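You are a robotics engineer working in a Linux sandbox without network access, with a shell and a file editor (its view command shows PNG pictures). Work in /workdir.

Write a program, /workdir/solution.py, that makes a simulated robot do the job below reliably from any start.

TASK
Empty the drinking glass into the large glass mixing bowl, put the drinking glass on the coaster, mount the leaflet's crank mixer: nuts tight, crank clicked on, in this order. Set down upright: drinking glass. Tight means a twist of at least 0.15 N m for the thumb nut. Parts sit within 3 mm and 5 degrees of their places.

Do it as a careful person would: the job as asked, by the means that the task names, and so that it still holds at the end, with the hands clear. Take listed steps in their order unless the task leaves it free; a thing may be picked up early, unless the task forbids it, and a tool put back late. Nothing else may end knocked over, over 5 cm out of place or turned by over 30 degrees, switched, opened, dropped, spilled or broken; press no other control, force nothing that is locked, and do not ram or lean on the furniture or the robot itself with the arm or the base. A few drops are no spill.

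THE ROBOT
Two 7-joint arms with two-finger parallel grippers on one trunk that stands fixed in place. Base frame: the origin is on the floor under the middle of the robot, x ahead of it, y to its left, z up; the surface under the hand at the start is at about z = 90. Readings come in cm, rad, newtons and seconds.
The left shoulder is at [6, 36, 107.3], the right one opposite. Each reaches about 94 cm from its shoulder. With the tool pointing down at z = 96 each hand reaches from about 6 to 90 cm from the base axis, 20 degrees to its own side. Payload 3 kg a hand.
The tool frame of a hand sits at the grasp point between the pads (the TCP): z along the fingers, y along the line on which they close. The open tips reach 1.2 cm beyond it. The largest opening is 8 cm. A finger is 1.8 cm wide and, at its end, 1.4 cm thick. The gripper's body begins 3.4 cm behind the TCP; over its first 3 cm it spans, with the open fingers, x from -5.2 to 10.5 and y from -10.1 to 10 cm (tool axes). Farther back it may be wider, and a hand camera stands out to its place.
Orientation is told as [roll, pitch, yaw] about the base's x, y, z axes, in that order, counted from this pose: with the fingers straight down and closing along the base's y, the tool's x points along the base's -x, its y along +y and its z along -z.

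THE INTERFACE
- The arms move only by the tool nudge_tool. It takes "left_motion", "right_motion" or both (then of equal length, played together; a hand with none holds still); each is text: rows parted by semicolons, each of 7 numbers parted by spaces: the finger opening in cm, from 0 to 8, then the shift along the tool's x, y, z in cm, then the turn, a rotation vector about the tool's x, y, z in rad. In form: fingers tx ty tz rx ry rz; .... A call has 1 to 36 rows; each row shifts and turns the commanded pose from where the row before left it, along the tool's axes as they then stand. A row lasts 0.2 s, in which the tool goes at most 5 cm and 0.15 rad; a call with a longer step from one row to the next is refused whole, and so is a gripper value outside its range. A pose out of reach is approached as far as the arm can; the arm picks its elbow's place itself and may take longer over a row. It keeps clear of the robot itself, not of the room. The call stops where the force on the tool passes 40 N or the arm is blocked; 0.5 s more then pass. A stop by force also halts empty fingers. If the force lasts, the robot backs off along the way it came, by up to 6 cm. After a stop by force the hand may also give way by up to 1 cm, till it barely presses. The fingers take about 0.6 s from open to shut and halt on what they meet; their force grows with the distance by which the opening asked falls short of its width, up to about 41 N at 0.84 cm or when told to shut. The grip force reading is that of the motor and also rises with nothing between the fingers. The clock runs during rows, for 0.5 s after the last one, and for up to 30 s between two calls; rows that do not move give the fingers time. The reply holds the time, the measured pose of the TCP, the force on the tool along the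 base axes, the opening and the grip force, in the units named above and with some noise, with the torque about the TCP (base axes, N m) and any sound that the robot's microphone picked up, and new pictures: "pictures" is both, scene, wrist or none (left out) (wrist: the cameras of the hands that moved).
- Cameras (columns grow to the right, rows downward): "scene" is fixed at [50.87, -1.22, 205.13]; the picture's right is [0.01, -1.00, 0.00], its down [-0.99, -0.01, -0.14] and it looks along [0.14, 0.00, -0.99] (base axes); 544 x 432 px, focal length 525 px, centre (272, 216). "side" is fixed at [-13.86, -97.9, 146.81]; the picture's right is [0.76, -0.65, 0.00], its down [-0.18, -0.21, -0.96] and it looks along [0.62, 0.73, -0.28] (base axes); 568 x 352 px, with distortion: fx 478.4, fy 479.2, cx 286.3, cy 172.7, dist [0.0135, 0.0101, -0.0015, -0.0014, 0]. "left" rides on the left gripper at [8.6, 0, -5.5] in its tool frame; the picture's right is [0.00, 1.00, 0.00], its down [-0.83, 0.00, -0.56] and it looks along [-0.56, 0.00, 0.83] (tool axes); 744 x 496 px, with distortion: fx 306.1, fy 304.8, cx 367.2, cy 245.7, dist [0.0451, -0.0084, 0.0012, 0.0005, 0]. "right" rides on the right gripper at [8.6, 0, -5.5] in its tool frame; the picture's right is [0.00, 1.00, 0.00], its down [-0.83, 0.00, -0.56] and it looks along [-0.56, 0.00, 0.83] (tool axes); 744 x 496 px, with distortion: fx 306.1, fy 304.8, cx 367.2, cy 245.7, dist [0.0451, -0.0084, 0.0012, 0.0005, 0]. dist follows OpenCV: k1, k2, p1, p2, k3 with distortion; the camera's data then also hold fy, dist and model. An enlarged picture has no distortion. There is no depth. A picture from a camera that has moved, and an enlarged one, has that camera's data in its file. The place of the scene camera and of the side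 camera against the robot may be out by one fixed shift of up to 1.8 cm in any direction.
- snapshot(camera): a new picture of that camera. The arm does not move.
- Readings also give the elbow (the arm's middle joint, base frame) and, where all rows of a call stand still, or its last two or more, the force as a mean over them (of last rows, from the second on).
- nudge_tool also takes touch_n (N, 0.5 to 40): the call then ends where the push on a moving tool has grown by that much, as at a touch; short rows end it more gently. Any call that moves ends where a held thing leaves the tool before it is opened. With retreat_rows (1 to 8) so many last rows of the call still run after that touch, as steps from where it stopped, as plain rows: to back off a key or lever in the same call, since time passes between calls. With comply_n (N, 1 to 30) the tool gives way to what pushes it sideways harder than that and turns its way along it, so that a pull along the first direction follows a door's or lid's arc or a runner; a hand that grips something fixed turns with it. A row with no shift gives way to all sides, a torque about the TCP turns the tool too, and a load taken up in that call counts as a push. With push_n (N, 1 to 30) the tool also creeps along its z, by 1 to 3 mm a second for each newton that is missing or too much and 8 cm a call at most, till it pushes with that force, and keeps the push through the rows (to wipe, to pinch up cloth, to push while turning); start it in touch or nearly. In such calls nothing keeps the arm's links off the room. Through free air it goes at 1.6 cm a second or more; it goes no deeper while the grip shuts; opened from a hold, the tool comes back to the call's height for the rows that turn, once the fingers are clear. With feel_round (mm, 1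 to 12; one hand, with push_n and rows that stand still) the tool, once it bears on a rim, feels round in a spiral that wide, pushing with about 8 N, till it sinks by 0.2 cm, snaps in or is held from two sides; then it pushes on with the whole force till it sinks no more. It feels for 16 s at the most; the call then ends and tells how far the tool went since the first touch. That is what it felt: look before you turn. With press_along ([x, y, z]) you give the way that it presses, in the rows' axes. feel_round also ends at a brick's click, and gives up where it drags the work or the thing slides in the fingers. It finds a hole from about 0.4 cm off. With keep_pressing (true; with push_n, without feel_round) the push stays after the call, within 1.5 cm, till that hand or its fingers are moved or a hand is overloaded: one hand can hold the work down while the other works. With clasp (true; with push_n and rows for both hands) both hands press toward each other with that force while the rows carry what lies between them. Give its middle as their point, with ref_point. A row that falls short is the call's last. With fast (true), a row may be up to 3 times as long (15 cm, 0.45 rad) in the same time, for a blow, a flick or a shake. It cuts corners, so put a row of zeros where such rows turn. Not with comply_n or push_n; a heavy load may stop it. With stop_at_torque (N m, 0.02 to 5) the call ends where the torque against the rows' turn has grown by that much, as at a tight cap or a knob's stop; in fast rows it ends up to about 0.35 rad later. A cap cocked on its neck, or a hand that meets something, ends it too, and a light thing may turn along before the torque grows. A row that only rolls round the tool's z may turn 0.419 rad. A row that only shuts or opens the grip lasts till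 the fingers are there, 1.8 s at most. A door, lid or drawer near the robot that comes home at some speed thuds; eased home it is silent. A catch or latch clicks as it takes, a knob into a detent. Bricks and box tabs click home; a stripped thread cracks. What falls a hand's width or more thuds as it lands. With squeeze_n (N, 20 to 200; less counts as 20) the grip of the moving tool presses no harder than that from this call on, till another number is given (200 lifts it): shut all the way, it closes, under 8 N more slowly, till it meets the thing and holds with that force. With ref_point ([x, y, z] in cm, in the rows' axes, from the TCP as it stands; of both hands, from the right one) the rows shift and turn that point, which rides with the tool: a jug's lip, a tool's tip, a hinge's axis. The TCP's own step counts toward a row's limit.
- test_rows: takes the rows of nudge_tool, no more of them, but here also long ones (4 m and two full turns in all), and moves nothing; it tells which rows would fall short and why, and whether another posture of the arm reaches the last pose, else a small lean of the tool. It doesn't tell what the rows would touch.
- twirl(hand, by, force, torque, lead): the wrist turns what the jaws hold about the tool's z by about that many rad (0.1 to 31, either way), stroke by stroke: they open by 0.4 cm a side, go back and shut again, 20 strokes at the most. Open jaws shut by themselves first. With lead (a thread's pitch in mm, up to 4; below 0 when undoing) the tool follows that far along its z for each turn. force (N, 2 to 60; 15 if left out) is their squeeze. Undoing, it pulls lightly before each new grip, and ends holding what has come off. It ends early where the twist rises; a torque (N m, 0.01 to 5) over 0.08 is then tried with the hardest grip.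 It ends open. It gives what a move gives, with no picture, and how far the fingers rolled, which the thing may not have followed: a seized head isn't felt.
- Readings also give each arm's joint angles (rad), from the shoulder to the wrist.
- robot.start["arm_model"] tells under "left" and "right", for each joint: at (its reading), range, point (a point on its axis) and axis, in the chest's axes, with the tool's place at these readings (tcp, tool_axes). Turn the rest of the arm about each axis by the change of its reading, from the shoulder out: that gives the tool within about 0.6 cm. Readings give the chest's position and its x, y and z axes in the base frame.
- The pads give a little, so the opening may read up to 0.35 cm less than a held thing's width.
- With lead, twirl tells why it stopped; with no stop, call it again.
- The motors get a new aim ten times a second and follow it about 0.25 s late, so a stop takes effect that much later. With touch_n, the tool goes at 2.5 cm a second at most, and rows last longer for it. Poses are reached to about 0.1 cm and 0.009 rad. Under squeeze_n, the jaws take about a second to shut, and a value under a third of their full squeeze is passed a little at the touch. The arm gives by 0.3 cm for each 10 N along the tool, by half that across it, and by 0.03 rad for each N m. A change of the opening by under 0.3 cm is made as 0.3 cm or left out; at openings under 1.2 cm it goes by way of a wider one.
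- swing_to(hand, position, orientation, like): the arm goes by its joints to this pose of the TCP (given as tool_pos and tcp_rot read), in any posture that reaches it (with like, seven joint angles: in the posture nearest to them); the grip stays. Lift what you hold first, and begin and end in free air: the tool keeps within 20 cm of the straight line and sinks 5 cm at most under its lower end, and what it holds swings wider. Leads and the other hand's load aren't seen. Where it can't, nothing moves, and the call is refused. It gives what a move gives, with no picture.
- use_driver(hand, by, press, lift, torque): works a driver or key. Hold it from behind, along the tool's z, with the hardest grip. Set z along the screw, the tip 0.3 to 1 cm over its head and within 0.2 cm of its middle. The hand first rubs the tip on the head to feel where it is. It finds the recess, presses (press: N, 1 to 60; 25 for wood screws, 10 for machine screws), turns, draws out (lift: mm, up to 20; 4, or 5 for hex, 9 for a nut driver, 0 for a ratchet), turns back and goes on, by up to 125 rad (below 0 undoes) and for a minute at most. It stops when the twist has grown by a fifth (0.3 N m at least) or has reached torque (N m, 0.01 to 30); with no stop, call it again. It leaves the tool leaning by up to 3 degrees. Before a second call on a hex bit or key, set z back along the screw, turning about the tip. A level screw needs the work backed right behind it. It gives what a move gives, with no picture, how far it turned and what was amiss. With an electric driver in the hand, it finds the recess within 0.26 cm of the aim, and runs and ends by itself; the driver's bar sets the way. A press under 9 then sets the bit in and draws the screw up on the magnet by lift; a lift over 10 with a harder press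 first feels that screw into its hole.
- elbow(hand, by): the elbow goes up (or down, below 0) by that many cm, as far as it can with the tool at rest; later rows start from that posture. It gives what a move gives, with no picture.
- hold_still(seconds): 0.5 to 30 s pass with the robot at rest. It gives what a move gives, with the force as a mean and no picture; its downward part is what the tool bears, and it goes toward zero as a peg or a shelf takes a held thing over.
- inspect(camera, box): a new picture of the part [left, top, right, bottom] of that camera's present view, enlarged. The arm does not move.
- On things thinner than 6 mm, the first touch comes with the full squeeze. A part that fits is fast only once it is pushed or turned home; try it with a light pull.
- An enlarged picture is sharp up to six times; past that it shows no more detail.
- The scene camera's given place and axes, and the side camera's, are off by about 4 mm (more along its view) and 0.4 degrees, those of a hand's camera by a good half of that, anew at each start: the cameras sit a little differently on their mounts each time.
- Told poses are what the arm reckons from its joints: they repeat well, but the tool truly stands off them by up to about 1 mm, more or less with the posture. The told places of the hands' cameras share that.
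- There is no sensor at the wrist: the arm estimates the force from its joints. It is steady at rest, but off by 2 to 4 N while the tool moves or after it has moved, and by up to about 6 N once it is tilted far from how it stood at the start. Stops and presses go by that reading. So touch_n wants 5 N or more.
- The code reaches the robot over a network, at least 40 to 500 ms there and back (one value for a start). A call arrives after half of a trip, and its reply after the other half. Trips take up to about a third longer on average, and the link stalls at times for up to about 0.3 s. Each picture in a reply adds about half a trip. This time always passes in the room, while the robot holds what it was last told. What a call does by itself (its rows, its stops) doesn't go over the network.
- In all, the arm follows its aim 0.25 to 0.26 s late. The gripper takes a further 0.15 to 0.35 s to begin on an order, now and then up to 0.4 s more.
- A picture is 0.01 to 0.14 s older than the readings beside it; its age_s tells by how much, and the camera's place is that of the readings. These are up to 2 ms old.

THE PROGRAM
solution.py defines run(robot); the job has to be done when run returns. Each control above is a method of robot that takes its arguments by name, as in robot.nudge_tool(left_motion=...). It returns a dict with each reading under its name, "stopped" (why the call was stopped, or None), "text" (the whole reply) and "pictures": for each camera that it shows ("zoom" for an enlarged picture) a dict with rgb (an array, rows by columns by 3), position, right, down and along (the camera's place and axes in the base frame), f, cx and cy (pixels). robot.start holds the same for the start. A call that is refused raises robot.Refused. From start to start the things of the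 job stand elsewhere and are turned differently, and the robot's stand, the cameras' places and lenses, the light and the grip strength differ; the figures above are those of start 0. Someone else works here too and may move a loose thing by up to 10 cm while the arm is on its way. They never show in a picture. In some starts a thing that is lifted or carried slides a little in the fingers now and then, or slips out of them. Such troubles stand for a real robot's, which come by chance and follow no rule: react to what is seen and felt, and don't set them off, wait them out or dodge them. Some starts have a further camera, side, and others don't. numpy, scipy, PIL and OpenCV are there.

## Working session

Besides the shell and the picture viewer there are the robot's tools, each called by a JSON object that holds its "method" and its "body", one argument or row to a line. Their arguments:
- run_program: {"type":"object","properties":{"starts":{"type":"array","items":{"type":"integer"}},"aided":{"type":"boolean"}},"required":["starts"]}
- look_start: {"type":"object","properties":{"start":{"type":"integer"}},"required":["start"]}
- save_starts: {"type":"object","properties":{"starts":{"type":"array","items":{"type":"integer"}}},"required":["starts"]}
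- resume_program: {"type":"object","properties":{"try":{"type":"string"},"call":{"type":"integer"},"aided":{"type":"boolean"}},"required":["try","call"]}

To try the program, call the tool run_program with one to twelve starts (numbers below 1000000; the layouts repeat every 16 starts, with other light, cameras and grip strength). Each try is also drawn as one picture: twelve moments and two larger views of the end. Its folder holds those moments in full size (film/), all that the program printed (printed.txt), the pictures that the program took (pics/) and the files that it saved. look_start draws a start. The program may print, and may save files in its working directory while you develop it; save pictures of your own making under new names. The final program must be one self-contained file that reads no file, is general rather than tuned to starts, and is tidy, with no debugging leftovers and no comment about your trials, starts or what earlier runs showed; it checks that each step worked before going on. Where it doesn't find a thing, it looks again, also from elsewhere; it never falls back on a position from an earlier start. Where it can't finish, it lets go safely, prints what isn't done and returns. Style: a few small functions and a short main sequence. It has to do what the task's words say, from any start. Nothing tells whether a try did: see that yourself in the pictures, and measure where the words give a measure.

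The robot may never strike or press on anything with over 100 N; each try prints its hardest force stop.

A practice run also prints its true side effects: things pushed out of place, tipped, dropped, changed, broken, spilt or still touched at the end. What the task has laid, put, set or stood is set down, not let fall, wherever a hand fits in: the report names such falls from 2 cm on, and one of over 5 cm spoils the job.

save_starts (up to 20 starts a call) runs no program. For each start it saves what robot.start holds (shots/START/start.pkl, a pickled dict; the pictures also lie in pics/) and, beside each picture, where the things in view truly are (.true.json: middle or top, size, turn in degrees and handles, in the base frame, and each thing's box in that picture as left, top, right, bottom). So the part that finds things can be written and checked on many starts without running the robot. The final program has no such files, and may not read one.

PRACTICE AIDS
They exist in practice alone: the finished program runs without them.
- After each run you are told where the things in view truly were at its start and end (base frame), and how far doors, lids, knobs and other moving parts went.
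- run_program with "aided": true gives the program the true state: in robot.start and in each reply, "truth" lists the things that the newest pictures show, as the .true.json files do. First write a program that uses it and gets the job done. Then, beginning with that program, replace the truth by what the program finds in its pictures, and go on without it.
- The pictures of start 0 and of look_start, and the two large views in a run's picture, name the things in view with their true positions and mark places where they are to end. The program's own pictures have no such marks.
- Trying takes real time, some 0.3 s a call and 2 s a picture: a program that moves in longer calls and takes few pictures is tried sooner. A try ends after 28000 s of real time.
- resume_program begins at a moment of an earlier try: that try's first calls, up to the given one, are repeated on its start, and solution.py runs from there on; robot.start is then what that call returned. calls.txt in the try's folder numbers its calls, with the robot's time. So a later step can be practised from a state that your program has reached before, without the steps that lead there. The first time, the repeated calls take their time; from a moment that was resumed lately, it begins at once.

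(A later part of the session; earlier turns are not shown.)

```bash
cd /workdir; cat src/c_vis.py src/d_find.py
```

```text
# ---------------------------------------------------------------- pictures

class View:
    """A picture with its camera's pose and the things that may hide others in it."""

    def __init__(self, picture, correction=np.eye(4), screens=()):
        self.camera = correction @ frame([picture[key] for key in ('right', 'down', 'along')], picture['position'])
        self.eye = place(self.camera)
        self.focal = np.array([picture['f'], picture.get('fy', picture['f'])])
        self.centre = np.array([picture['cx'], picture['cy']]) - 0.5
        self.lens = picture.get('dist', np.zeros(5))
        self.image = np.log(picture['rgb'].astype(np.float32) + 16)
        self.screens, self.layers = list(screens), {}

    def project(self, points):
        local = (points - self.eye) @ self.camera[:3, :3]
        x, y = np.moveaxis((local[..., :2] / np.maximum(local[..., 2:], 0.1)).clip(-2, 2), -1, 0)
        k1, k2, p1, p2, _ = self.lens
        r2 = x * x + y * y
        scale = 1 + k1 * r2 + k2 * r2 * r2 + 2 * (p1 * y + p2 * x)
        return (np.stack([x * scale + p2 * r2, y * scale + p1 * r2], -1) * self.focal + self.centre).astype(np.float32)

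    def sees(self, points, screens=()):
        pixels = self.project(points)
        seen = ((pixels > 2) & (pixels < np.array(self.image.shape[1::-1]) - 3)).all(1)
        for shape, pose in [*self.screens, *screens]:
            seen[seen] = ~shape.hides(apply(inv(pose), points[seen]), apply(inv(pose), self.eye), 0.06)
        return seen

    def sample(self, pixels, level=0):
        """The log colours at the pixels, blurred over some 2 ** (level / 2) of them."""
        if level not in self.layers:
            self.layers[level] = cv2.GaussianBlur(self.image, None, 0.7 * 2 ** (level / 2))
        return cv2.remap(self.layers[level], pixels, None, cv2.INTER_LINEAR, borderMode=cv2.BORDER_REPLICATE)


OFFSETS = np.arange(-13, 14)


def match_edges(shape, pose, view, spread, screens=()):
    """For each edge sample in view: its place, the direction across it, how far off the
    picture shows an edge, that edge's strength (0 to 1) and the length that the sample stands for."""
    index, on_outline = shape.outline(apply(inv(pose), view.eye))
    seen = view.sees(apply(pose, shape.edges[index, :3]), screens)
    edges, tones, on_outline = shape.edges[index[seen]], shape.tones[index[seen]], on_outline[seen]
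    if len(edges) < 3:
        return np.zeros((0, 9))
    points, tangents = apply(pose, edges[:, :3]), edges[:, 3:6] @ pose[:3, :3].T
    rays = points - view.eye
    across = np.cross(unit(rays), tangents)
    lengths = edges[:, 12] * norm(across, axis=1)
    across = unit(across) * np.sign((across * ((edges[:, 6:9] + edges[:, 9:12]) @ pose[:3, :3].T)).sum(1) + 1e-9)[:, None]
    pixel = np.median(rays @ view.camera[:3, 2]) / view.focal[0]
    step = max(spread / 4, 0.6 * pixel, 0.05 * (tones == RIM).any())
    lines = points[:, None] + OFFSETS[:, None] * step * across[:, None]
    level = int(max(0, 2 * np.log2(step / pixel / 0.7)))
    slide = 2 * step * tangents[:, None]
    before, after = view.sample(view.project(lines - slide), level), view.sample(view.project(lines + slide), level)
    colours = (before + after + view.sample(view.project(lines), level)) / 3
    change = colours[:, 4:] - colours[:, :-4]
    tone = np.where(on_outline | (tones == RIM), tones, PLAIN)[:, None]
    ridge = cv2.blur(colours.mean(2), (3, 1))
    ridge = cv2.morphologyEx(ridge, cv2.MORPH_BLACKHAT, np.ones((1, int(0.45 / step) * 2 + 3)))[:, 2:-2]
    response = np.select([tone == DARK, tone == RED, tone == RIM],
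                         [change.mean(2), change[..., 1] - change[..., 0], cv2.blur(ridge, (int(0.15 / step) * 2 + 1, 1))],
                         norm(change, axis=2) / 1.7)
    left, middle, right = response[:, :-2], response[:, 1:-1], response[:, 2:]
    contrast = (middle - 0.5 * norm(after - before, axis=2)[:, 3:-3] / 1.7).clip(0)
    strength = np.where((middle > left) & (middle >= right), contrast ** 2, 0)
    strength /= strength + np.where(tone == PLAIN, 0.07, 0.2) ** 2
    offsets = step * (OFFSETS[3:-3] + ((left - right) / (2 * (left + right - 2 * middle) - 1e-9)).clip(-0.5, 0.5))
    best = np.arange(len(points)), (strength * np.exp(-0.5 * (offsets / (6 * step)) ** 2)).argmax(1)
    return np.c_[points, across, offsets[best], strength[best], lengths]


def support(matches, tolerance, expected=0.0):
    """The share of a shape's visible edges that the pictures bear out. What they lack of an expected length counts as chance."""
    agree = matches[:, 7] * np.exp(-0.5 * (matches[:, 6] / tolerance) ** 2)
    lack = max(0, expected - matches[:, 8].sum())
    return (agree @ matches[:, 8] + 0.25 * lack) / (matches[:, 8].sum() + lack + 2)


def miscolour(pose, view, screens):
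    """The share of a nut that the view shows in the wrong colour for a pose."""
    points = apply(pose, NUT_MARKS)
    seen = view.sees(points, [*screens, (SHAPES['nut'], pose)])
    brass = view.sample(view.project(points[None]))[0] @ [1, 0, -1] > 0.55
    return (brass != BRASS)[seen].sum() / (seen.sum() + 4)


def by_colour(pose, score, views, screens):
    """A nut's outline is much the same either way up, so its brass end decides. Returns the pose and support."""
    poses = pose, pose @ about(1.07 * Z, turn(X, pi))
    wrong = [np.mean([miscolour(pose, view, screens) for view in views]) for pose in poses]
    flipped = int(wrong[1] < wrong[0] - 0.2)
    return poses[flipped], score - max(0, wrong[flipped] - 0.2)


def likeliest(shape, guesses, views, expected=0.0):
    """The guessed poses, those first that the views roughly bear out."""
    return sorted(guesses, key=lambda guess: -support(np.vstack([match_edges(shape, guess, view, 0.3) for view in views]), 0.3, expected))


def fit(shape, guess, views, doubt, spreads=(0.5, 0.25, 0.12, 0.06), axes=None, screens=()):
    """The pose near guess that suits the views best, and its support.

    doubt: how far guess may be off along and about the axes (the base's, if none are given)."""
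    axes = shift(*place(guess)) if axes is None else axes
    change, pose = np.zeros(6), guess
    for spread in np.repeat(spreads, 2):
        matches = np.vstack([match_edges(shape, pose, view, spread, screens) for view in views])
        points, across = apply(inv(axes), matches[:, :3]), matches[:, 3:6] @ axes[:3, :3]
        slopes, step = np.c_[across, np.cross(points - change[:3], across)], np.zeros(6)
        for _ in range(4):
            left = matches[:, 6] - slopes @ step
            weights = matches[:, 7] * matches[:, 8] / (1 + (left / spread * 1.5) ** 2) ** 2 / spread ** 2
            prior = np.asarray(doubt, float) ** -2
            step = np.linalg.solve((slopes.T * weights) @ slopes + np.diag(prior),
                                   (slopes.T * weights) @ matches[:, 6] - prior * change)
        change = change + step
        pose = axes @ shift(*change[:3]) @ turn(change[3:]) @ inv(axes) @ guess
    matches[:, 6] -= slopes @ step
    score = support(matches, max(spreads[-1], 0.08))
    return by_colour(pose, score, views, screens) if shape is SHAPES['nut'] else (pose, score)


# ---------------------------------------------------------------- finding things

CELL = 0.3
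GRID = np.stack(np.meshgrid(np.arange(26, 116, CELL), np.arange(-72, 72, CELL), indexing='ij'), -1)


def stands_out(colours, size, how):
    return cv2.morphologyEx(colours.mean(2), how, np.ones((int(size / CELL) | 1,) * 2))


CUES = {
    'dark': lambda c: stands_out(c, 6, cv2.MORPH_BLACKHAT) * 2.5 - 0.8,
    'line': lambda c: stands_out(c, 1.2, cv2.MORPH_BLACKHAT) * 5 - 0.2,
    'faint line': lambda c: stands_out(c, 1.2, cv2.MORPH_BLACKHAT) * 16 - 0.5,
    'busy': lambda c: stands_out(c, 1.6, cv2.MORPH_GRADIENT) * 12 - 1.6,
    'white': lambda c: c.mean(2) * 1.5 + 0.3,
    'red': lambda c: (c @ [1, -1, 0] - abs(c @ [0, 1, -1])) * 2.5,
    'tan': lambda c: c @ [2.5, 0, -2.5],
    'green': lambda c: np.where(abs(c @ [1, 0, -1]) < 0.3, c @ [-8, 16, -8] + 0.2, 0),
}


def overhead(views, z, cue):
    """A map of how strongly the views show a cue at height z."""
    points = np.dstack([GRID, np.full(GRID.shape[:2], z)])
    coarse = points[2::4, 2::4]
    total, count = 0, 0.5
    for view in views:
        seen = view.sees(coarse.reshape(-1, 3)).reshape(coarse.shape[:2]) & (norm(coarse - view.eye, axis=2) < 62)
        seen = cv2.resize(seen.astype(np.float32), GRID.shape[1::-1]) > 0.99
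        colours = view.sample(view.project(points), 1)
        total = total + seen * CUES[cue](colours - np.median(colours[seen][::7], axis=0)).clip(0, 1)
        count = count + seen
    return (total / count).astype(np.float32)


def peaks(chart, size, count, least=0.1):
    """Poses on the table where a map looks like a ring or disc (outer, inner radius) or a bar ([length, width])."""
    bar = isinstance(size, list)
    span = np.arange(-(reach := int((norm(size) / 2 if bar else size[0]) / CELL) + 6), reach + 1) * CELL
    x, y = np.meshgrid(span, span, indexing='ij')
    yaws = np.linspace(0, pi, int(size[0] * max(1, 2 / size[1])), endpoint=False) if bar else [0.0]
    scores = []
    for yaw in yaws:
        if bar:
            out = np.maximum(abs(x * cos(yaw) + y * sin(yaw)) - size[0] / 2, abs(y * cos(yaw) - x * sin(yaw)) - size[1] / 2)
        else:
            out = np.maximum(np.hypot(x, y) - size[0], size[1] - np.hypot(x, y))
        inside, around = (out <= 0) & (out > -2.5), (out > 0.3) & (out < 1.5)
        scores.append(cv2.filter2D(chart, -1, (inside / inside.sum() - around / around.sum()).astype(np.float32)))
    best, found = np.max(scores, 0), []
    while len(found) < count and best.max() > least:
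        at = np.unravel_index(best.argmax(), best.shape)
        found.append(shift(*GRID[at], TABLE) @ turn(Z, yaws[int(np.argmax([score[at] for score in scores]))]))
        best[norm(GRID - GRID[at], axis=2) < max(2, 0.3 * size[0])] = 0
    return found


ROUND = ('beater', 'nut', 'glass', 'bowl', 'side bowl', 'coaster')
TUMBLING = ('beater', 'crank')
MATS = {'mixer board': 0.8, 'crank board': 0.8, 'coaster': 0.6}


def all_ways(pose, count):
    return [turn(Z, angle) @ pose for angle in np.arange(count) * 2 * pi / count]


def resting(kind, pose):
    """The pose, moved so that such a thing stands with its middle on the origin."""
    points = apply(pose, SHAPES[kind].corners)
    return shift(*-(points.min(0) + points.max(0))[:2] / 2, -points[:, 2].min()) @ pose


def stands_level(kind, pose):
    return kind not in TUMBLING and pose[2, 2] > 0.994


def doubt_of(kind, pose):
    """How far a thing may be off a known pose, along and about the base's axes."""
    return [0.6, 0.6, 0.08, 0.004, 0.004, 0.1] if stands_level(kind, pose) else [0.6, 0.6, 0.2, 0.09, 0.09, 0.1]


FALLEN_NUT = [pose for tilt, count in ((0.78, 8), (pi / 2, 8), (pi, 1)) for pose in all_ways(resting('nut', turn(Y, tilt)), count)]


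class Thing:
    """base: the thing on which it has been seated, if any."""

    def __init__(self, kind, pose, score=1.0):
        self.kind, self.shape, self.pose, self.score = kind, SHAPES[kind], pose, score
        self.base, self.tight = None, False

    def settle(self, things):
        """Lets the thing rest on the table or a mat, and gives a lying beater a level y axis."""
        if self.kind != 'beater' and self.pose[2, 2] > 0.994:
            self.pose = shift(*self.at) @ turn(Z, heading(self.pose[:3, 0]))
        points = apply(self.pose, self.shape.corners)
        heights = points[:, 2] - TABLE
        for mat in [thing for thing in things if thing.kind in MATS and self.kind not in MATS]:
            heights -= MATS[mat.kind] * (abs(apply(inv(mat.pose), points)[:, :2]) < mat.shape.corners.max(0)[:2]).all(1)
        if abs(heights.min()) < 0.7 and not self.hangs:
            self.pose = shift(z=-heights.min()) @ self.pose
        if self.kind == 'beater' and not self.hangs:
            self.pose = self.pose @ turn(Z, heading(-self.pose[2]))

    def refit(self, views, doubt, screens, axes=None, guess=None):
        """The pose near the known one that suits the views, and its support. A round thing keeps its spin."""
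        guess = self.pose if guess is None else guess
        pose, score = fit(self.shape, guess, views, doubt, axes=axes, screens=screens)
        return pose @ turn(Z, rotvec(inv(pose) @ guess)[2] * (self.kind in ROUND)), score

    def search(self, views, screens):
        """The best of the fits from the known pose and, if that has little support, from poses round it."""
        finds = [self.refit(views, doubt_of(self.kind, self.pose), screens)]
        if finds[0][1] < 0.62:
            guesses = [shift(*apply(spin, 0.5 * X)) @ self.pose for spin in all_ways(shift(), 6)]
            if self.kind in TUMBLING:
                guesses += [about(self.at, turn(Z, angle)) @ self.pose for angle in (0.2, -0.2)]
            if self.kind == 'nut' and not self.base:
                foot = shift(*self.middle[:2], apply(self.pose, self.shape.corners)[:, 2].min())
                guesses += [foot @ rest for rest in (shift(), *FALLEN_NUT)]
            finds += [self.refit(views, doubt_of(self.kind, guess), screens, guess=guess) for guess in guesses]
        return max(finds, key=lambda find: find[1] + 0.03 * (find is finds[0]))

    def distance(self, pose):
        """How far the thing is from a pose, at its farthest corner."""
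        return norm(apply(self.pose, self.shape.corners) - apply(pose, self.shape.corners), axis=1).max()

    @property
    def hangs(self):
        return self.kind == 'beater' and self.pose[2, 2] > 0.7

    @property
    def at(self):
        return place(self.pose)

    @property
    def middle(self):
        return apply(self.pose, self.shape.cloud.mean(0))


# For each kind: the cue that shows it, at what height and size, the number of places to try,
# the poses that it may have there, and how far it may then be off in height and in tilt.
LOOKS = {
    'bowl': [('line', 10.2, (11.4, 10.8), 2, [shift()], 0.15, 0.003)],
    'side bowl': [('line', 8.9, (10, 9.4), 4, [shift()], 0.15, 0.003)],
    'leaflet': [('faint line', 0, [42, 1], 8, [turn(Z, -pi / 2) @ shift(9.65, y) for y in range(-13, 14)], 0.1, 0.003)],
    'mixer board': [('green', 0.8, [34, 23], 3, all_ways(shift(), 2), 0.1, 0.003)],
    'crank board': [('green', 0.8, [15, 13], 4, all_ways(shift(), 4), 0.1, 0.003)],
    'bridge': [('white', 3, [21.6, 4.8], 5, [shift(x, 0, 2.8) for x in range(-5, 6)], 0.5, 0.03),
               ('white', 11.5, [21.6, 4.8], 3, [shift(x, 0, 11.6) for x in range(-5, 6)], 0.8, 0.08)],
    'gearbox': [('red', 1.3, [19.2, 4], 3, [shift(z=0.6)], 0.5, 0.03),
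                ('red', 13.5, [19.2, 4], 2, [shift(z=12.2), shift(z=13.5)], 0.8, 0.1)],
    'glass': [('line', 10.8, (4.25, 3.7), 4, [shift(z=0.2)], 0.3, 0.003)],
    'coaster': [('tan', 0.6, (4.8, 0), 4, [shift()], 0.1, 0.003)],
    'beater': [('dark', 1.9, (1.5, 0), 14, all_ways(shift(z=2.3) @ turn(Y, 1.5) @ shift(z=0.55), 16), 0.5, 0.1),
               ('dark', 11.2, (1.9, 0), 8, [shift(z=11.2), shift(z=10.4)], 0.5, 0.2)],
    'crank': [('dark', 1.9, (1.5, 0), 14, all_ways(shift(-5.6, 0, 0.7), 18)
               + all_ways(shift(z=1.9) @ turn(X, 1.43) @ shift(-5.6, 0, -3), 18)
               + all_ways(shift(z=1.9) @ turn(X, -1.43) @ shift(-5.6, 0, -3), 18), 0.4, 0.08)],
    'nut': [('dark', 1.9, (1.5, 0), 14, [shift(z=0.6)], 0.5, 0.02)],
    'fallen nut': [('dark', 1.9, (1.5, 0), 14, [shift(z=0.4) @ pose for pose in FALLEN_NUT], 0.5, 0.15),
                   ('dark', 13.8, (1.5, 0), 6, [shift(z=12.6) @ pose for pose in (shift(), *FALLEN_NUT)], 0.5, 0.15)],
    'fallen crank': [('dark', 19, (1.5, 0), 4, all_ways(shift(-5.6, 0, 15.8), 18), 0.5, 0.1)],
}


OPAQUE = ('leaflet', 'mixer board', 'bridge', 'gearbox')


def screens_of(things):
    return [(thing.shape, thing.pose) for thing in things if thing.kind in OPAQUE]


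def best_views(views, point, count, screens):
    clear = [view for view in views if view.sees(point + np.eye(3) + 0.3 * Z, screens).all()]
    return sorted(clear, key=lambda view: norm(view.eye - point))[:count]


def candidates(kind, looks, views, known, spots):
    """Fits of a kind at the places where its cue shows. spots keeps the places found for each cue."""
    shape, screens, rough = SHAPES[kind], screens_of(known), []
    for cue, z, size, count, poses, rise, tilt in looks:
        if (key := (cue, z, str(size))) not in spots:
            spots[key] = peaks(overhead(views, TABLE + z, cue), size, count, 0.2 if cue == 'dark' else 0.02)
        for spot in spots[key]:
            near = best_views(views, place(spot) + z * Z, 5, screens if cue == 'dark' else ())
            if len(near) < 2:
                continue
            guesses = likeliest(shape, [spot @ pose for pose in poses], near[:2])
            doubt = [1.5, 1.5, rise, tilt, tilt, 0.2]
            rough += [(*fit(shape, guess, near[:3], doubt, (0.7, 0.35), screens=screens), near, doubt)
                      for guess in guesses[:3]]
    rough = [trial for trial in sorted(rough, key=lambda trial: -trial[1])
             if np.mean([view.sees(apply(trial[0], shape.edges[::5, :3]), screens) for view in trial[2]]) > 0.25
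             and not any(overlap(Thing(kind, trial[0]), other) for other in known)]
    return [Thing(kind, *fit(shape, pose, near, doubt, (0.3, 0.2, 0.12), screens=screens))
            for pose, _, near, doubt in rough[:12 if kind == 'beater' else 6]]


# What is sought, in this order; the kinds of which there are two; the support that a find needs.
SOUGHT = [['bowl', 'side bowl'], ['leaflet'], ['mixer board'], ['crank board'], ['bridge'], ['gearbox'], ['coaster'],
          ['glass'], ['crank', 'nut', 'beater'], ['fallen nut', 'fallen crank']]
TWINS = ('side bowl', 'nut', 'beater')
NEEDED = {'bowl': 0.25, 'side bowl': 0.22, 'leaflet': 0.3, 'mixer board': 0.35, 'crank board': 0.4, 'bridge': 0.45,
          'gearbox': 0.38, 'coaster': 0.35, 'glass': 0.3, 'crank': 0.4, 'nut': 0.36, 'beater': 0.25}


def overlap(one, other):
    points = apply(inv(other.pose) @ one.pose, one.shape.edges[::3, :3])
    if one.kind == other.kind or 'bowl' in one.kind and 'bowl' in other.kind:
        return norm(one.middle - other.middle) < (2 if one.kind in ('nut', 'beater') else 10)
    return other.kind not in MATS and other.shape.distance(points, 0) < -0.4


def believable(thing, things, missed):
    """Whether a find has the support that it needs, a place of its own and something to rest on."""
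    strayed = min([norm((thing.middle - old.middle)[:2]) for old in missed if old.kind == thing.kind], default=0) > 30
    if thing.score < NEEDED[thing.kind] + 0.14 * strayed or any(overlap(thing, other) for other in things):
        return False
    cloud = apply(thing.pose, thing.shape.cloud)
    return (apply(thing.pose, thing.shape.corners)[:, 2].min() < TABLE + 1.5 and not thing.hangs
            or any(cKDTree(apply(other.pose, other.shape.cloud)).query(cloud)[0].min() < 1.5 for other in things))


def find_things(views, known, missed):
    """The known things and all others that the views show. missed: things where they were last known."""
    def lacking(kind):
        return sum(thing.kind == kind for thing in things) < 1 + (kind in TWINS)
    things, spots = list(known), {}
    for group in SOUGHT:
        finds = [thing for name in group if lacking(kind := name.removeprefix('fallen '))
                 for thing in candidates(kind, LOOKS[name], views, things, spots)]
        for thing in sorted(finds, key=lambda find: -find.score):
            if lacking(thing.kind) and believable(thing, things, missed):
                thing.settle(things)
                things.append(thing)
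    return things


def find_clutter(views, things):
    """Points on all else that lies on the table, taken to be round in section, and places where the table is bare."""
    busy = np.minimum(overhead(views, TABLE + 1, 'busy'), overhead(views, TABLE + 3, 'busy')) > 0.35
    clouds = [apply(thing.pose, thing.shape.cloud) for thing in things]
    for thing, cloud in zip(things, clouds):
        blur = 2 if thing.kind in MATS else np.clip(0.6 * (cloud[:, 2].max() - TABLE), 2.5, 6)
        busy[busy] = cKDTree(cloud[:, :2]).query(GRID[busy], distance_upper_bound=blur)[0] > blur
    busy = cv2.morphologyEx(busy.astype(np.uint8), cv2.MORPH_CLOSE, np.ones((13, 13)))
    depths = CELL * cv2.distanceTransform(busy, cv2.DIST_L2, 3).clip(0, 3.3 / CELL)
    radii = cv2.dilate(depths, np.ones((19, 19)))
    spots = np.dstack([GRID, radii + np.sqrt(depths * (2 * radii - depths))])[::3, ::3][(busy * radii)[::3, ::3] > 0.75]
    places = np.array(list(product(range(35, 58, 2), range(-32, 33, 2))))
    space = cKDTree(np.vstack([spots, *clouds])[:, :2]).query(places)[0]
    return np.vstack([spots * [1, 1, share] + TABLE * Z for share in (0.33, 0.67, 1)]), places[space > min(9, space.max() - 1)]
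```

```bash
cd /workdir; cat dev/syn.py; echo ------; cat dev/hooks.py; echo ------; cat dev/build.py; echo -----; cat /tmp/d7.py; echo ----; cat /tmp/d2.py; echo; cat /tmp/ed.py; cat dev/slip.py
```

```text
"""Whole job on made-up layouts with a kinematic robot and perfect sight."""
import lib
from pl1 import *
import copy, traceback
G = lib.__dict__
def layout(seed):
    rng = np.random.default_rng(seed); n = seed % 16
    th, clutter, places = scene(n); mb = next(t for t in th if t.kind == 'mixer board'); O = mb.at[:2] - (60, 23)
    def clear(t, pose, gap):
        pts = apply(pose, t.shape.cloud)
        if pts[:, 0].min() < 30: return False
        if cKDTree(clutter[:, :2]).query(pts[:, :2])[0].min() < gap + .5: return False
        for o in th:
            if o is t or o.kind in ('mixer board', 'crank board') and t.kind in ('beater', 'crank', 'gearbox', 'bridge') and o.kind != 'mixer board': continue
            c = apply(o.pose, o.shape.cloud)
            if o.kind == 'mixer board' and t.kind in ('beater', 'gearbox', 'bridge'): c = c[c[:, 2] > 91.2]
            k = 3 if t.kind == 'beater' and 'bowl' in o.kind or o.kind == 'mixer board' and t.kind == 'beater' else 2
            if cKDTree(c[:, :k]).query(pts[:, :k])[0].min() < gap: return False
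            if o.kind in ('bowl', 'side bowl', 'coaster', 'glass') and norm(pts[:, :2] - o.at[:2], axis=1).min() < (7 if 'bowl' in o.kind else 5): return False
        return True
    def scatter(t, xs, ys, rest, gap=1.0, spin=pi):
        for _ in range(300):
            pose = shift(rng.uniform(*xs) + O[0], rng.uniform(*ys) + O[1], TABLE) @ resting(t.kind, turn(Z, rng.uniform(-spin, spin)) @ rest)
            if clear(t, pose, gap):
                t.pose = pose
                on = (abs(apply(inv(mb.pose), apply(pose, t.shape.corners))[:, :2]) < (17, 11.5)).all(1).any()
                if on and t.kind in ('beater', 'gearbox', 'bridge') or t.kind == 'crank': t.pose = shift(z=.8) @ pose
                return
    K = lambda k: [t for t in th if t.kind == k]
    if rng.random() < .3: scatter(K('bowl')[0], (42, 64), (-8, 4), shift(), 1.5, 0)
    scatter(K('glass')[0], (57, 73), (-28, -13), shift(), 1.5)
    if rng.random() < .25: scatter(K('bridge')[0], (42, 70), (8, 35), shift(), 1, 1)
    if rng.random() < .5: scatter(K('gearbox')[0], (42, 70), (-10, 25), shift(), 1)
    for b in K('beater'):
        if rng.random() < .8: scatter(b, (43, 79), (-10, 32), turn(Y, 1.48), 0.7); b.settle([])
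    cb = K('crank board')[0].at[:2] - O
    if rng.random() < .8: scatter(K('crank')[0], (cb[0] - 1, cb[0] + 6), (cb[1] - 6, cb[1] + 6), turn(X, rng.choice([1.43, -1.43])), 0.6)
    clouds = [apply(t.pose, t.shape.cloud) for t in th]
    places = np.array(list(product(range(35, 58, 2), range(-32, 33, 2))))
    space = cKDTree(np.vstack([clutter, *clouds])[:, :2]).query(places)[0]
    return n, th, clutter, places[space > min(9, space.max() - 1)]
def send(arm, rows, **o):
    pose, goal = arm.pose, arm.pose
    for r in rows:
        goal = goal @ shift(*r[:3]) @ turn(r[3:]); q = arm.solve(goal, arm.joints)
        if q is not None: arm.joints, pose = q, goal
        elif arm.stretch(goal) < 83 and arm.stretch(goal) > 78: pose = goal
    arm.pose = pose; arm.width = arm.opening or arm.grasp.width; arm.reply = {'stopped': None, 'text': 'snap'}
    if arm.held: arm.held.pose = arm.pose @ arm.grip
    return arm.reply
def reaches(arm, way):
    q = arm.joints
    for a, b in zip([arm.pose, *way], way):
        for p in between(a, b, 5, .3):
            if (q := arm.solve(p, q)) is None: return False
    return True
def swing_home(arm): arm.pose, arm.joints = arm.park, arm.home
def new_cell(seed):
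    n, *rest = layout(seed); c = Cell(Fake(n)); c.arms = parked(n); c.things, c.clutter, c.places = rest
    for a in c.arms: a.home = a.joints
    c.robot.hold_still = lambda **k: None
    for a in c.arms: a.read = lambda r: None
    return c
Arm.send, Arm.reaches, Arm.swing_home = send, reaches, swing_home
Cell.look = lambda c, arm: None
Cell.measure = lambda *a: 0
def survey(c):
    c.planned = None; c.make_way()
    places = np.array(list(product(range(35, 58, 2), range(-32, 33, 2))))
    space = cKDTree(np.vstack([c.clutter, *[apply(t.pose, t.shape.cloud) for t in c.others()]])[:, :2]).query(places)[0]; c.places = places[space > min(9, space.max() - 1)]
Cell.survey = survey
Thing.refit = lambda t, *a, **k: (t.pose, 1)
def run_down(arm, nut, gearbox): nut.pose = shift(z=gearbox.at[2] + .4 - nut.at[2]) @ nut.pose; return True
G['run_down'] = run_down
_take = Cell.take
def take(c, part, plan):
    OUT.append(part.kind[:2] + ('' if plan.grasp.use == MOUNT else '*' if plan.push is None else '>'))
    try:
        arm = _take(c, part, plan)
        if part.kind != 'glass' and c.drops < 3 and c.rng.random() < DROP: drop(c, arm, part)
        return arm
    finally:
        if plan.push is not None: part.pose = shift(*plan.push * [1, 1, 0]) @ part.pose
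Cell.take = take
DROP = float(os.environ.get('DROP', 0))
RESTS = {'beater': [turn(Y, 1.48)], 'nut': [turn(Y, a) for a in (pi, pi, .78, pi / 2)], 'crank': [shift(), turn(X, 1.43), turn(X, -1.43)], 'bridge': [shift()], 'gearbox': [shift()]}
def lay(c, t, pose):
    mats = [m for m in c.things if m.kind in MATS]; t.pose = pose
    if any((abs(apply(inv(m.pose), apply(pose, t.shape.corners))[:, :2]) < m.shape.corners.max(0)[:2]).all(1).any() for m in mats): t.pose = shift(z=.8) @ pose
def drop(c, arm, part):
    c.drops += 1; arm.held = None; at = part.middle[:2]; rest = RESTS[part.kind][c.rng.integers(len(RESTS[part.kind]))]
    for k in range(500):
        lay(c, part, shift(*at + c.rng.normal(0, 4 + k / 50, 2), TABLE) @ resting(part.kind, turn(Z, c.rng.uniform(-pi, pi) * (.3 if part.kind == 'bridge' else 1)) @ rest))
        pts = apply(part.pose, part.shape.cloud); oth = np.vstack([c.clutter] + [(lambda p: p[p[:, 2] > 90.9] if t.kind in MATS else p)(apply(t.pose, t.shape.cloud)) for t in c.others(part)])
        if cKDTree(oth).query(pts)[0].min() > .6 and pts[:, 0].min() > 31 and all(norm(pts[:, :2] - t.at[:2], axis=1).min() > 7 for t in c.things if 'bowl' in t.kind): break
    if part.kind == 'beater': part.settle([])
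    raise Trouble('dropped %d t%.0f' % (c.drops, np.degrees(np.arccos(np.clip(part.pose[2, 2], -1, 1)))))
_put = Cell.put
def put(c, arm):
    part = arm.held; _put(c, arm)
    if part.kind == 'nut' and part.at[2] < 95 and part.pose[2, 2] > .95: part.pose = shift(*part.middle[:2], TABLE)
Cell.put = put
def job(seed):
    global OUT
    OUT = []; c = new_cell(seed); t0 = time.time(); c.drops = 0; c.rng = np.random.default_rng(seed)
    for name, step, *d in STEPS:
        errs = []
        for tries in range(9):
            try:
                if tries: c.let_go(); c.survey()
                if step is centre:
                    c.overview(); h = c.all(d[0])[0]; a = c.reach_for(h, from_above(c.arms, h)); c.close(a, h); c.release(a, h)
                else: step(c, *d)
                break
            except Exception as e:
                errs.append(str(e) if isinstance(e, Trouble) else traceback.format_exc()[-300:]); OUT.append('[' + errs[-1] + ']')
                if errs.count(errs[-1]) >= 3: tries = 8; break
        else: tries = 8
        if tries == 8: OUT.append('FAIL ' + name); break
    print(seed, ' '.join(OUT), '%.0fs' % (time.time() - t0), flush=True)
    return c
if __name__ == '__main__':
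    for seed in eval(sys.argv[1]): job(seed)
------


# ================================================================ development hooks
import base64, pickle, time, traceback
np.set_printoptions(precision=2, suppress=True, linewidth=200)
_log = open('log.txt', 'w')
_S = dict(calls=0, truth=[], clock=0, pic=0, t0=time.time())
def log(*a):
    print(f"[{_S['calls']}]", *a, file=_log, flush=True)
class Proxy:
    def __init__(s, r): s.r, s.start, s.Refused = r, r.start, r.Refused
    def __getattr__(s, name):
        def call(**k):
            rep = getattr(s.r, name)(**k); _S['calls'] += 1
            if isinstance(rep, dict):
                if name == 'snapshot': _S['truth'] = rep.get('truth') or []; _S['pic'] = _S['calls']
                _S['clock'] = rep.get('clock', _S['clock'])
                extra = [l.replace('the force on the tool changed by as much as was asked', 'TOUCH')[:100] for l in rep.get('text', '').split('\n') if l.startswith(('stopped', 'heard', 'fingers rolled')) or 'short' in l]
                if name == 'test_rows':
                    if extra: log('    test', rep['text'][:150])
                    return rep
                if name == 'swing_to': log('    swing', k['hand'])
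                if 'stop_at_torque' in k: extra.append(rep[('left' if 'left_motion' in k else 'right') + '_moment'])
                side = k.get('hand') or ('left' if 'left_motion' in k else 'right')
                if name == 'twirl' or extra or 'push_n' in k or (_VERBOSE and name == 'nudge_tool'):
                    log('   ', name, side, {a: b for a, b in k.items() if a in ('touch_n', 'push_n')}, rep.get(side + '_tool_pos'), 'F', rep.get(side + '_ft_force'), 'op', rep.get(side + '_opening'), extra)
            return rep
        return call
_NAMES = {'bowl': ['large glass mixing bowl'], 'bridge': ['mixer bridge'], 'glass': ['drinking glass'], 'nut': ['thumb nut']}
_MID = {'glass': (0, 0, 5.4), 'bowl': (0, 0, 5.15), 'coaster': (0, 0, .3), 'bridge': (0, 0, .3), 'beater': (0, 0, -3.8), 'gearbox': (0, 0, 2.35), 'nut': (0, 0, .8), 'crank': (2.85, 0, 2.3)}
def _err(th):
    if th.kind not in _MID: return ''
    c = apply(th.pose, _MID[th.kind])
    T = [t for t in _S['truth'] if t['name'] in _NAMES.get(th.kind, [th.kind]) and 'centre' in t]
    tilt = np.degrees(np.arccos(min(1, th.pose[2, 2])))
    txt = f"at {c} yaw {np.degrees(heading(th.pose[:3, 0])):.1f} tilt {tilt:.1f}"
    if T:
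        t = min(T, key=lambda t: norm(c - t['centre'])); txt += f" ERR {c - t['centre']} true yaw {t.get('yaw')} tilt {t.get('tilt')}"
    return txt
def _overlay(view, th, tag):
    im = (np.exp(view.image) - 16).clip(0, 255).astype(np.uint8)[:, :, ::-1].copy()
    m = match_edges(th.shape, th.pose, view, .06)
    for u, r in zip(view.project(m[:, :3]), m):
        ok = r[7] * np.exp(-.5 * (r[6] / .08) ** 2) > .4
        cv2.circle(im, tuple((u * 16).astype(int)), 18, (0, 255, 0) if ok else (255, 0, 255), -1, cv2.LINE_AA, 4)
    cv2.putText(im, f"{_S['pic']} {tag} {th.kind}", (8, 24), 0, .8, (0, 255, 255), 2)
    cv2.imwrite(f"ov_{_S['pic']:03d}_{tag}_{th.kind.replace(' ', '')}.jpg", im)
_refit = Thing.refit
def _refit2(s, views, *a, **k):
    r = _refit(s, views, *a, **k); _S['refits'] = _S.get('refits', [])[-3:] + [r[0]]; _S['scores'] = _S.get('scores', []) + [round(float(r[1]), 2)]; _S['views'] = views; _S['tried'] = Thing(s.kind, r[0]); return r
Thing.refit = _refit2
def _wrap(cls, name, before=None, after=None):
    f = getattr(cls, name)
    def g(s, *a, **k):
        if before: before(s, *a)
        try: r = f(s, *a, **k)
        except Trouble as e:
            if not getattr(e, 'seen', 0):
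                e.seen = 1; log('TROUBLE in', name, e, _S.get('scores'))
                if name in ('look', 'measure'): _overlay(_S['views'][-1], _S['tried'], 'fail')
            raise
        if after: after(s, r, *a)
        return r
    setattr(cls, name, g)
def _clear(*a): _S['scores'] = []
_stroke = stroke
def stroke(arm, *a):
    r = _stroke(arm, *a); log('   stroke', a, r, 'q7 %.2f' % arm.joints[6]); return r
_screw = screw
def screw(cell):
    try: _screw(cell)
    finally: log('  nuts', [(round(n.at[2] - cell.all('gearbox')[0].at[2], 2), n.tight) for n in cell.all('nut')], [t['centre'] for t in _S['truth'] if 'nut' in t['name']])
def _probe(arm, tag, n):
    wound = arm.spare_roll()[0]; arm.roll(wound + 0.5); m = lambda: arm.reply[arm.side + '_moment'][2]
    arm.send(np.zeros((3, 6))); out = [m()]; arm.set_fingers(0); arm.send(np.zeros((3, 6))); out.append(m()); q = arm.joints[6]
    for _ in range(n):
        arm.send([(0, 0, 0, 0, 0, 0.03)] + [(0,) * 6] * 2); out.append((round(abs(arm.joints[6] - q), 3).item(), m()))
        if abs(m() - out[1]) > 0.9: break
    f = arm.reply[arm.side + '_finger_force']; arm.set_fingers(arm.grasp.opening); arm.send(np.zeros((3, 6))); log('   PROBE', tag, arm.side, 'grip', f, out, m())
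    arm.roll(arm.spare_roll()[0] - wound)
_run_down = run_down
def run_down(arm, nut, gearbox):
    first = _S['downs'] = _S.get('downs', 0) + 1
    if first == 1 and _PROBE: _probe(arm, 'loose', 6)
    r = _run_down(arm, nut, gearbox); log('   ran down', r)
    if first == 1 and _PROBE: _probe(arm, 'tight', 14)
    return r
_PROBE = False
_centre = centre
def centre(cell, kind):
    try: _centre(cell, kind)
    finally:
        T = {t['name']: np.array(t['centre']) for t in _S['truth'] if 'centre' in t}
        log('  centred', kind, 'est', (cell.all('gearbox')[0].at - cell.all('bowl')[0].at)[:2], 'true', [(T[n] - T['large glass mixing bowl'])[:2] for n in ('gearbox', 'mixer bridge') if n in T and 'large glass mixing bowl' in T])
STEPS[:] = [(s[0], centre, *s[2:]) if s[1] is _centre else s for s in STEPS]
STEPS[:] = [(s[0], screw) if s[1] is _screw else s for s in STEPS]
def _after_look(c, r, arm):
    if arm.held:
        log('  held', arm.held.kind, _S['scores'][:3], max(_S['scores']), 'slid %.2f' % arm.held.distance(arm.pose @ _S['grip']), 'w', arm.width, _err(arm.held)); _overlay(_S['views'][-1], arm.held, 'held')
def _before_look(c, arm): _clear(); _S['grip'] = arm.grip
_wrap(Cell, 'look', _before_look, _after_look)
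_wrap(Cell, 'measure', _clear, lambda c, r, th, views, *a: (log('  meas', th.kind, _S['scores'], f'n{len(views)} moved {r:.2f}', _err(th)), _overlay(views[-1], th, 'meas')))
_wrap(Cell, 'survey', None, lambda c, r, *a: log('survey', ' '.join(f'{t.kind}:{t.score:.2f}@{t.at[:2].round(0)}' for t in c.things)))
def _tdesc(T): return f"{place(T)} lean {np.degrees(np.arccos(-T[2,2])):.0f} yaw {np.degrees(heading(-T[:3,0])):.0f}"
_wrap(Cell, 'approach', lambda c, room, part, p: log('approach', part.kind, p.arm.side, 'w', p.grasp.width, 'use', p.grasp.use, _tdesc(p.entry[-1]), p.push), lambda c, r, room, part, p: log('  at', _tdesc(p.arm.pose), 'q', p.arm.joints))
_wrap(Cell, 'close', None, lambda c, r, arm, part: log('  closed', arm.width, arm.reply[arm.side + '_finger_force']))
_wrap(Cell, 'take')
_wrap(Cell, 'lower', lambda c, arm, seat, pose, *a: log('lower', arm.held.kind, 'on', 'table' if seat.base is c.table else seat.base.kind, _tdesc(seat.base.pose @ pose @ inv(arm.grip))),
      lambda c, r, arm, seat, pose, *a: log('  lowered', r, 'off', arm.held.at - place(seat.base.pose @ pose), 'dist %.2f' % arm.held.distance(seat.base.pose @ pose), 'q', arm.joints))
_wrap(Cell, 'put', None, lambda c, r, *a: log('put done'))
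_wrap(Arm, 'drag', None, lambda a, r, m, *_: log('  dragged', m, r, 'w', a.width, a.reply[a.side + '_ft_force']))
def _dump(cell, k):
    ix = lambda t: cell.things.index(t) if t in cell.things else None
    st = dict(step=k, calls=_S['calls'], things=[{**t.__dict__, 'shape': None, 'base': ix(t.base)} for t in cell.things],
              cell={a: None if a == 'planned' else b for a, b in cell.__dict__.items() if a not in ('robot', 'arms', 'things', 'table')},
              arms=[{**a.__dict__, 'robot': None, 'reply': None, 'held': ix(a.held), 'grasp': a.grasp and tuple(a.grasp)} for a in cell.arms])
    pickle.dump(st, open(f'state_{k:02d}.pkl', 'wb'))
def _restore(robot, st):
    cell = Cell.__new__(Cell); cell.__dict__.update(st['cell']); cell.robot = robot; cell.table = Thing('coaster', shift(z=TABLE))
    cell.things = [Thing(d['kind'], d['pose']) for d in st['things']]
    for t, d in zip(cell.things, st['things']): t.__dict__.update({**d, 'shape': t.shape, 'base': None if d['base'] is None else cell.things[d['base']]})
    cell.arms = []
    for d in st['arms']:
        a = Arm.__new__(Arm); a.__dict__.update(d); a.robot = robot; a.held = None if d['held'] is None else cell.things[d['held']]; a.grasp = d['grasp'] and Grasp(*d['grasp']); cell.arms.append(a)
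    _S['calls'] = st['calls']
    return cell
_attempt = attempt
_wrap(Cell, 'let_go', lambda c: log('LETGO'))
_wrap(Cell, 'put_aside', lambda *a: log('ASIDE'))
_wrap(Cell, 'release', lambda c, arm, part: arm.held and arm.glass_slipped and log('WEDGED'))
_wrap(Cell, 'set_down', lambda *a: log('SETDOWN'))
_wrap(Cell, 'plan', lambda *a: _S.update(tp=time.process_time()), lambda *a: log('planned in %.0f s' % (time.process_time() - _S['tp'])))
_wrap(Arm, 'go')
_print = print
def print(*a, **k):
    _print(*a, **k)
    if 'file' not in k:
        if isinstance(a[0], Exception) and not isinstance(a[0], Trouble): log('CRASH', traceback.format_exc())
        log('PRINT', *a); _S['troubles'] = _S.get('troubles', []) + [str(a)]
        if _S['troubles'].count(str(a)) >= 4 or len(_S['troubles']) > 10 or _S['clock'] > 2400: log('ABORT'); raise SystemExit
def attempt(cell, step, *details):
    k = _S['step'] = _S.get('step', -1) + 1
    try: _dump(cell, k)
    except Exception as e: log('no dump', e)
    log('==== step', k, step.__name__, *details, 'clock', _S['clock'], 'real %.0f' % (time.time() - _S['t0']))
    if k >= _LAST: raise SystemExit
    return _attempt(cell, step, *details)
_run = run
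def run(robot):
    robot = Proxy(robot)
    try:
        if _RESUME:
            st = pickle.loads(base64.b64decode(_RESUME)); cell = _restore(robot, st); _S['step'] = st['step'] - 1
            del STEPS[:st['step']]; Cell.__new__ = lambda *a: cell; Cell.__init__ = lambda *a: None
            _run(robot)
        else: _run(robot)
    except SystemExit: pass
    except Exception: log(traceback.format_exc()); _print(traceback.format_exc()[-150:])
    log('end clock', _S['clock'], 'real %.0f' % (time.time() - _S['t0']))
------
import sys, glob, base64, pickle, argparse
a = argparse.ArgumentParser(); a.add_argument('--resume'); a.add_argument('--last', type=int, default=99); a.add_argument('--final', action='store_true'); a.add_argument('-v', action='store_true'); a = a.parse_args()
src = ''.join(open(f).read() for f in sorted(glob.glob('/workdir/src/[a-z]_*.py')))
if not a.final:
    st = open(a.resume, 'rb').read() if a.resume else b''
    if st: print('resume at call', pickle.loads(st)['calls'])
    src += f"\n_RESUME = {base64.b64encode(st)!r}\n_LAST = {a.last}\n_VERBOSE = {a.v}\n" + open('/workdir/dev/hooks.py').read()
compile(src, 'solution.py', 'exec')
open('/workdir/solution.py', 'w').write(src)
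-----
import sys; sys.path.insert(0, '/workdir/dev')
from syn import *
import syn
kind = sys.argv[2]
def td(T): return f"{place(T).round(0)} lean {np.degrees(np.arccos(-T[2,2])):.0f} yaw {np.degrees(heading(-T[:3,0])):.0f}"
def pdsc(P): return f"{place(P).round(0)} x{P[:3,0].round(1)} z{P[:3,2].round(1)}"
_plan = Cell.plan
def plan(c, parts, *a):
    t = time.time(); r = _plan(c, parts, *a)
    if parts[0].kind == kind: print('plan %.0fs' % (time.time() - t), [pdsc(p.pose) for p in parts], r and (r[1].arm.side, r[1].grasp.use, r[1].grasp.width, td(r[1].entry[-1])), flush=True)
    return r
Cell.plan = plan
_lower = Cell.lower
def lower(c, arm, seat, pose, *a):
    if arm.held.kind == kind: print('   lower', seat.base.kind, pdsc(seat.base.pose @ pose), td(seat.base.pose @ pose @ inv(arm.grip)), flush=True)
    return _lower(c, arm, seat, pose, *a)
Cell.lower = lower
job(int(sys.argv[1]))
----
import sys; sys.path.insert(0, '/workdir/dev')
from syn import *
import collections
def why(c, part, use, seats):
    room = c.room(part); ch = open_grasps(c.arms, part, use, []); st = collections.Counter()
    for arm, g in ch[:40]:
        if room.grasp_gap(part.pose @ g.pose, g.opening) < .3: st[arm.side, 'gap'] += 1; continue
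        e = plan_entry(room, arm, part, g, .3)
        if not e: st[arm.side, 'entry'] += 1; continue
        l = plan_lift(room, arm, e[2], e[1][-1], part, inv(g.pose), g.width, .3)
        if not l: st[arm.side, 'lift'] += 1; continue
        st[arm.side, 'ok' if plan_delivery(room, arm, l[1], e[0] + e[1] + l[0], part.shape, inv(g.pose), g, seats) else 'deliver'] += 1
    print(len(ch), dict(st), end="")
if __name__ == '__main__':
    c = job(12); why(c, c.all('bridge')[0], MOUNT, c.seats('bridge')); print(c.all('bridge')[0].pose)
    c = job(76); why(c, c.all('nut', True)[0], MOUNT, c.seats('nut')); print(c.all('nut', True)[0].pose)

def sub(f, a, b, n=1):
    s = open(f).read(); assert s.count(a) >= 1, (f, a); assert n == 0 or s.count(a) == n, (f, a, s.count(a)); open(f, 'w').write(s.replace(a, b))
A, B, C, D, E, F, G, H = [f'/workdir/src/{n}.py' for n in ('a_geo', 'b_shapes', 'c_vis', 'd_find', 'e_arm', 'f_plan', 'g_job', 'h_main')]

_go2 = Arm.go
def _loosen(arm, tag):
    arm.set_fingers(7.95); arm.set_fingers(0); log('INJECT', tag, arm.width)
    if arm.width < 1: raise SystemExit
def _go3(arm, *way, **k):
    n = _S.setdefault('inj', int(arm.robot.start['left_tool_pos'][0] * 100) % 4)
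    if arm.held and arm.held.kind == 'glass':
        if n == 1 and k.get('step') == 2.5 and arm.pose[2, 3] < 99 and _S['step'] == 1:
            _go2(arm, *way, **k); _S['inj'] = 9; return _loosen(arm, 'lift')
        if n == 0 and not k and len(way) > 24:
            m = [19, 20, 22][int(arm.robot.start['left_tool_pos'][2] * 100) % 3]
            _go2(arm, *way[:m], **k); _S['inj'] = 9; _loosen(arm, f'back {108 - m * 4}'); return _go2(arm, *way[m:], **k)
        if n == 1 and _S['step'] == 1 and not k:
            _go2(arm, *way, **k); _S['inj'] = 9; return _loosen(arm, 'carry')
    return _go2(arm, *way, **k)
Arm.go = _go3
```

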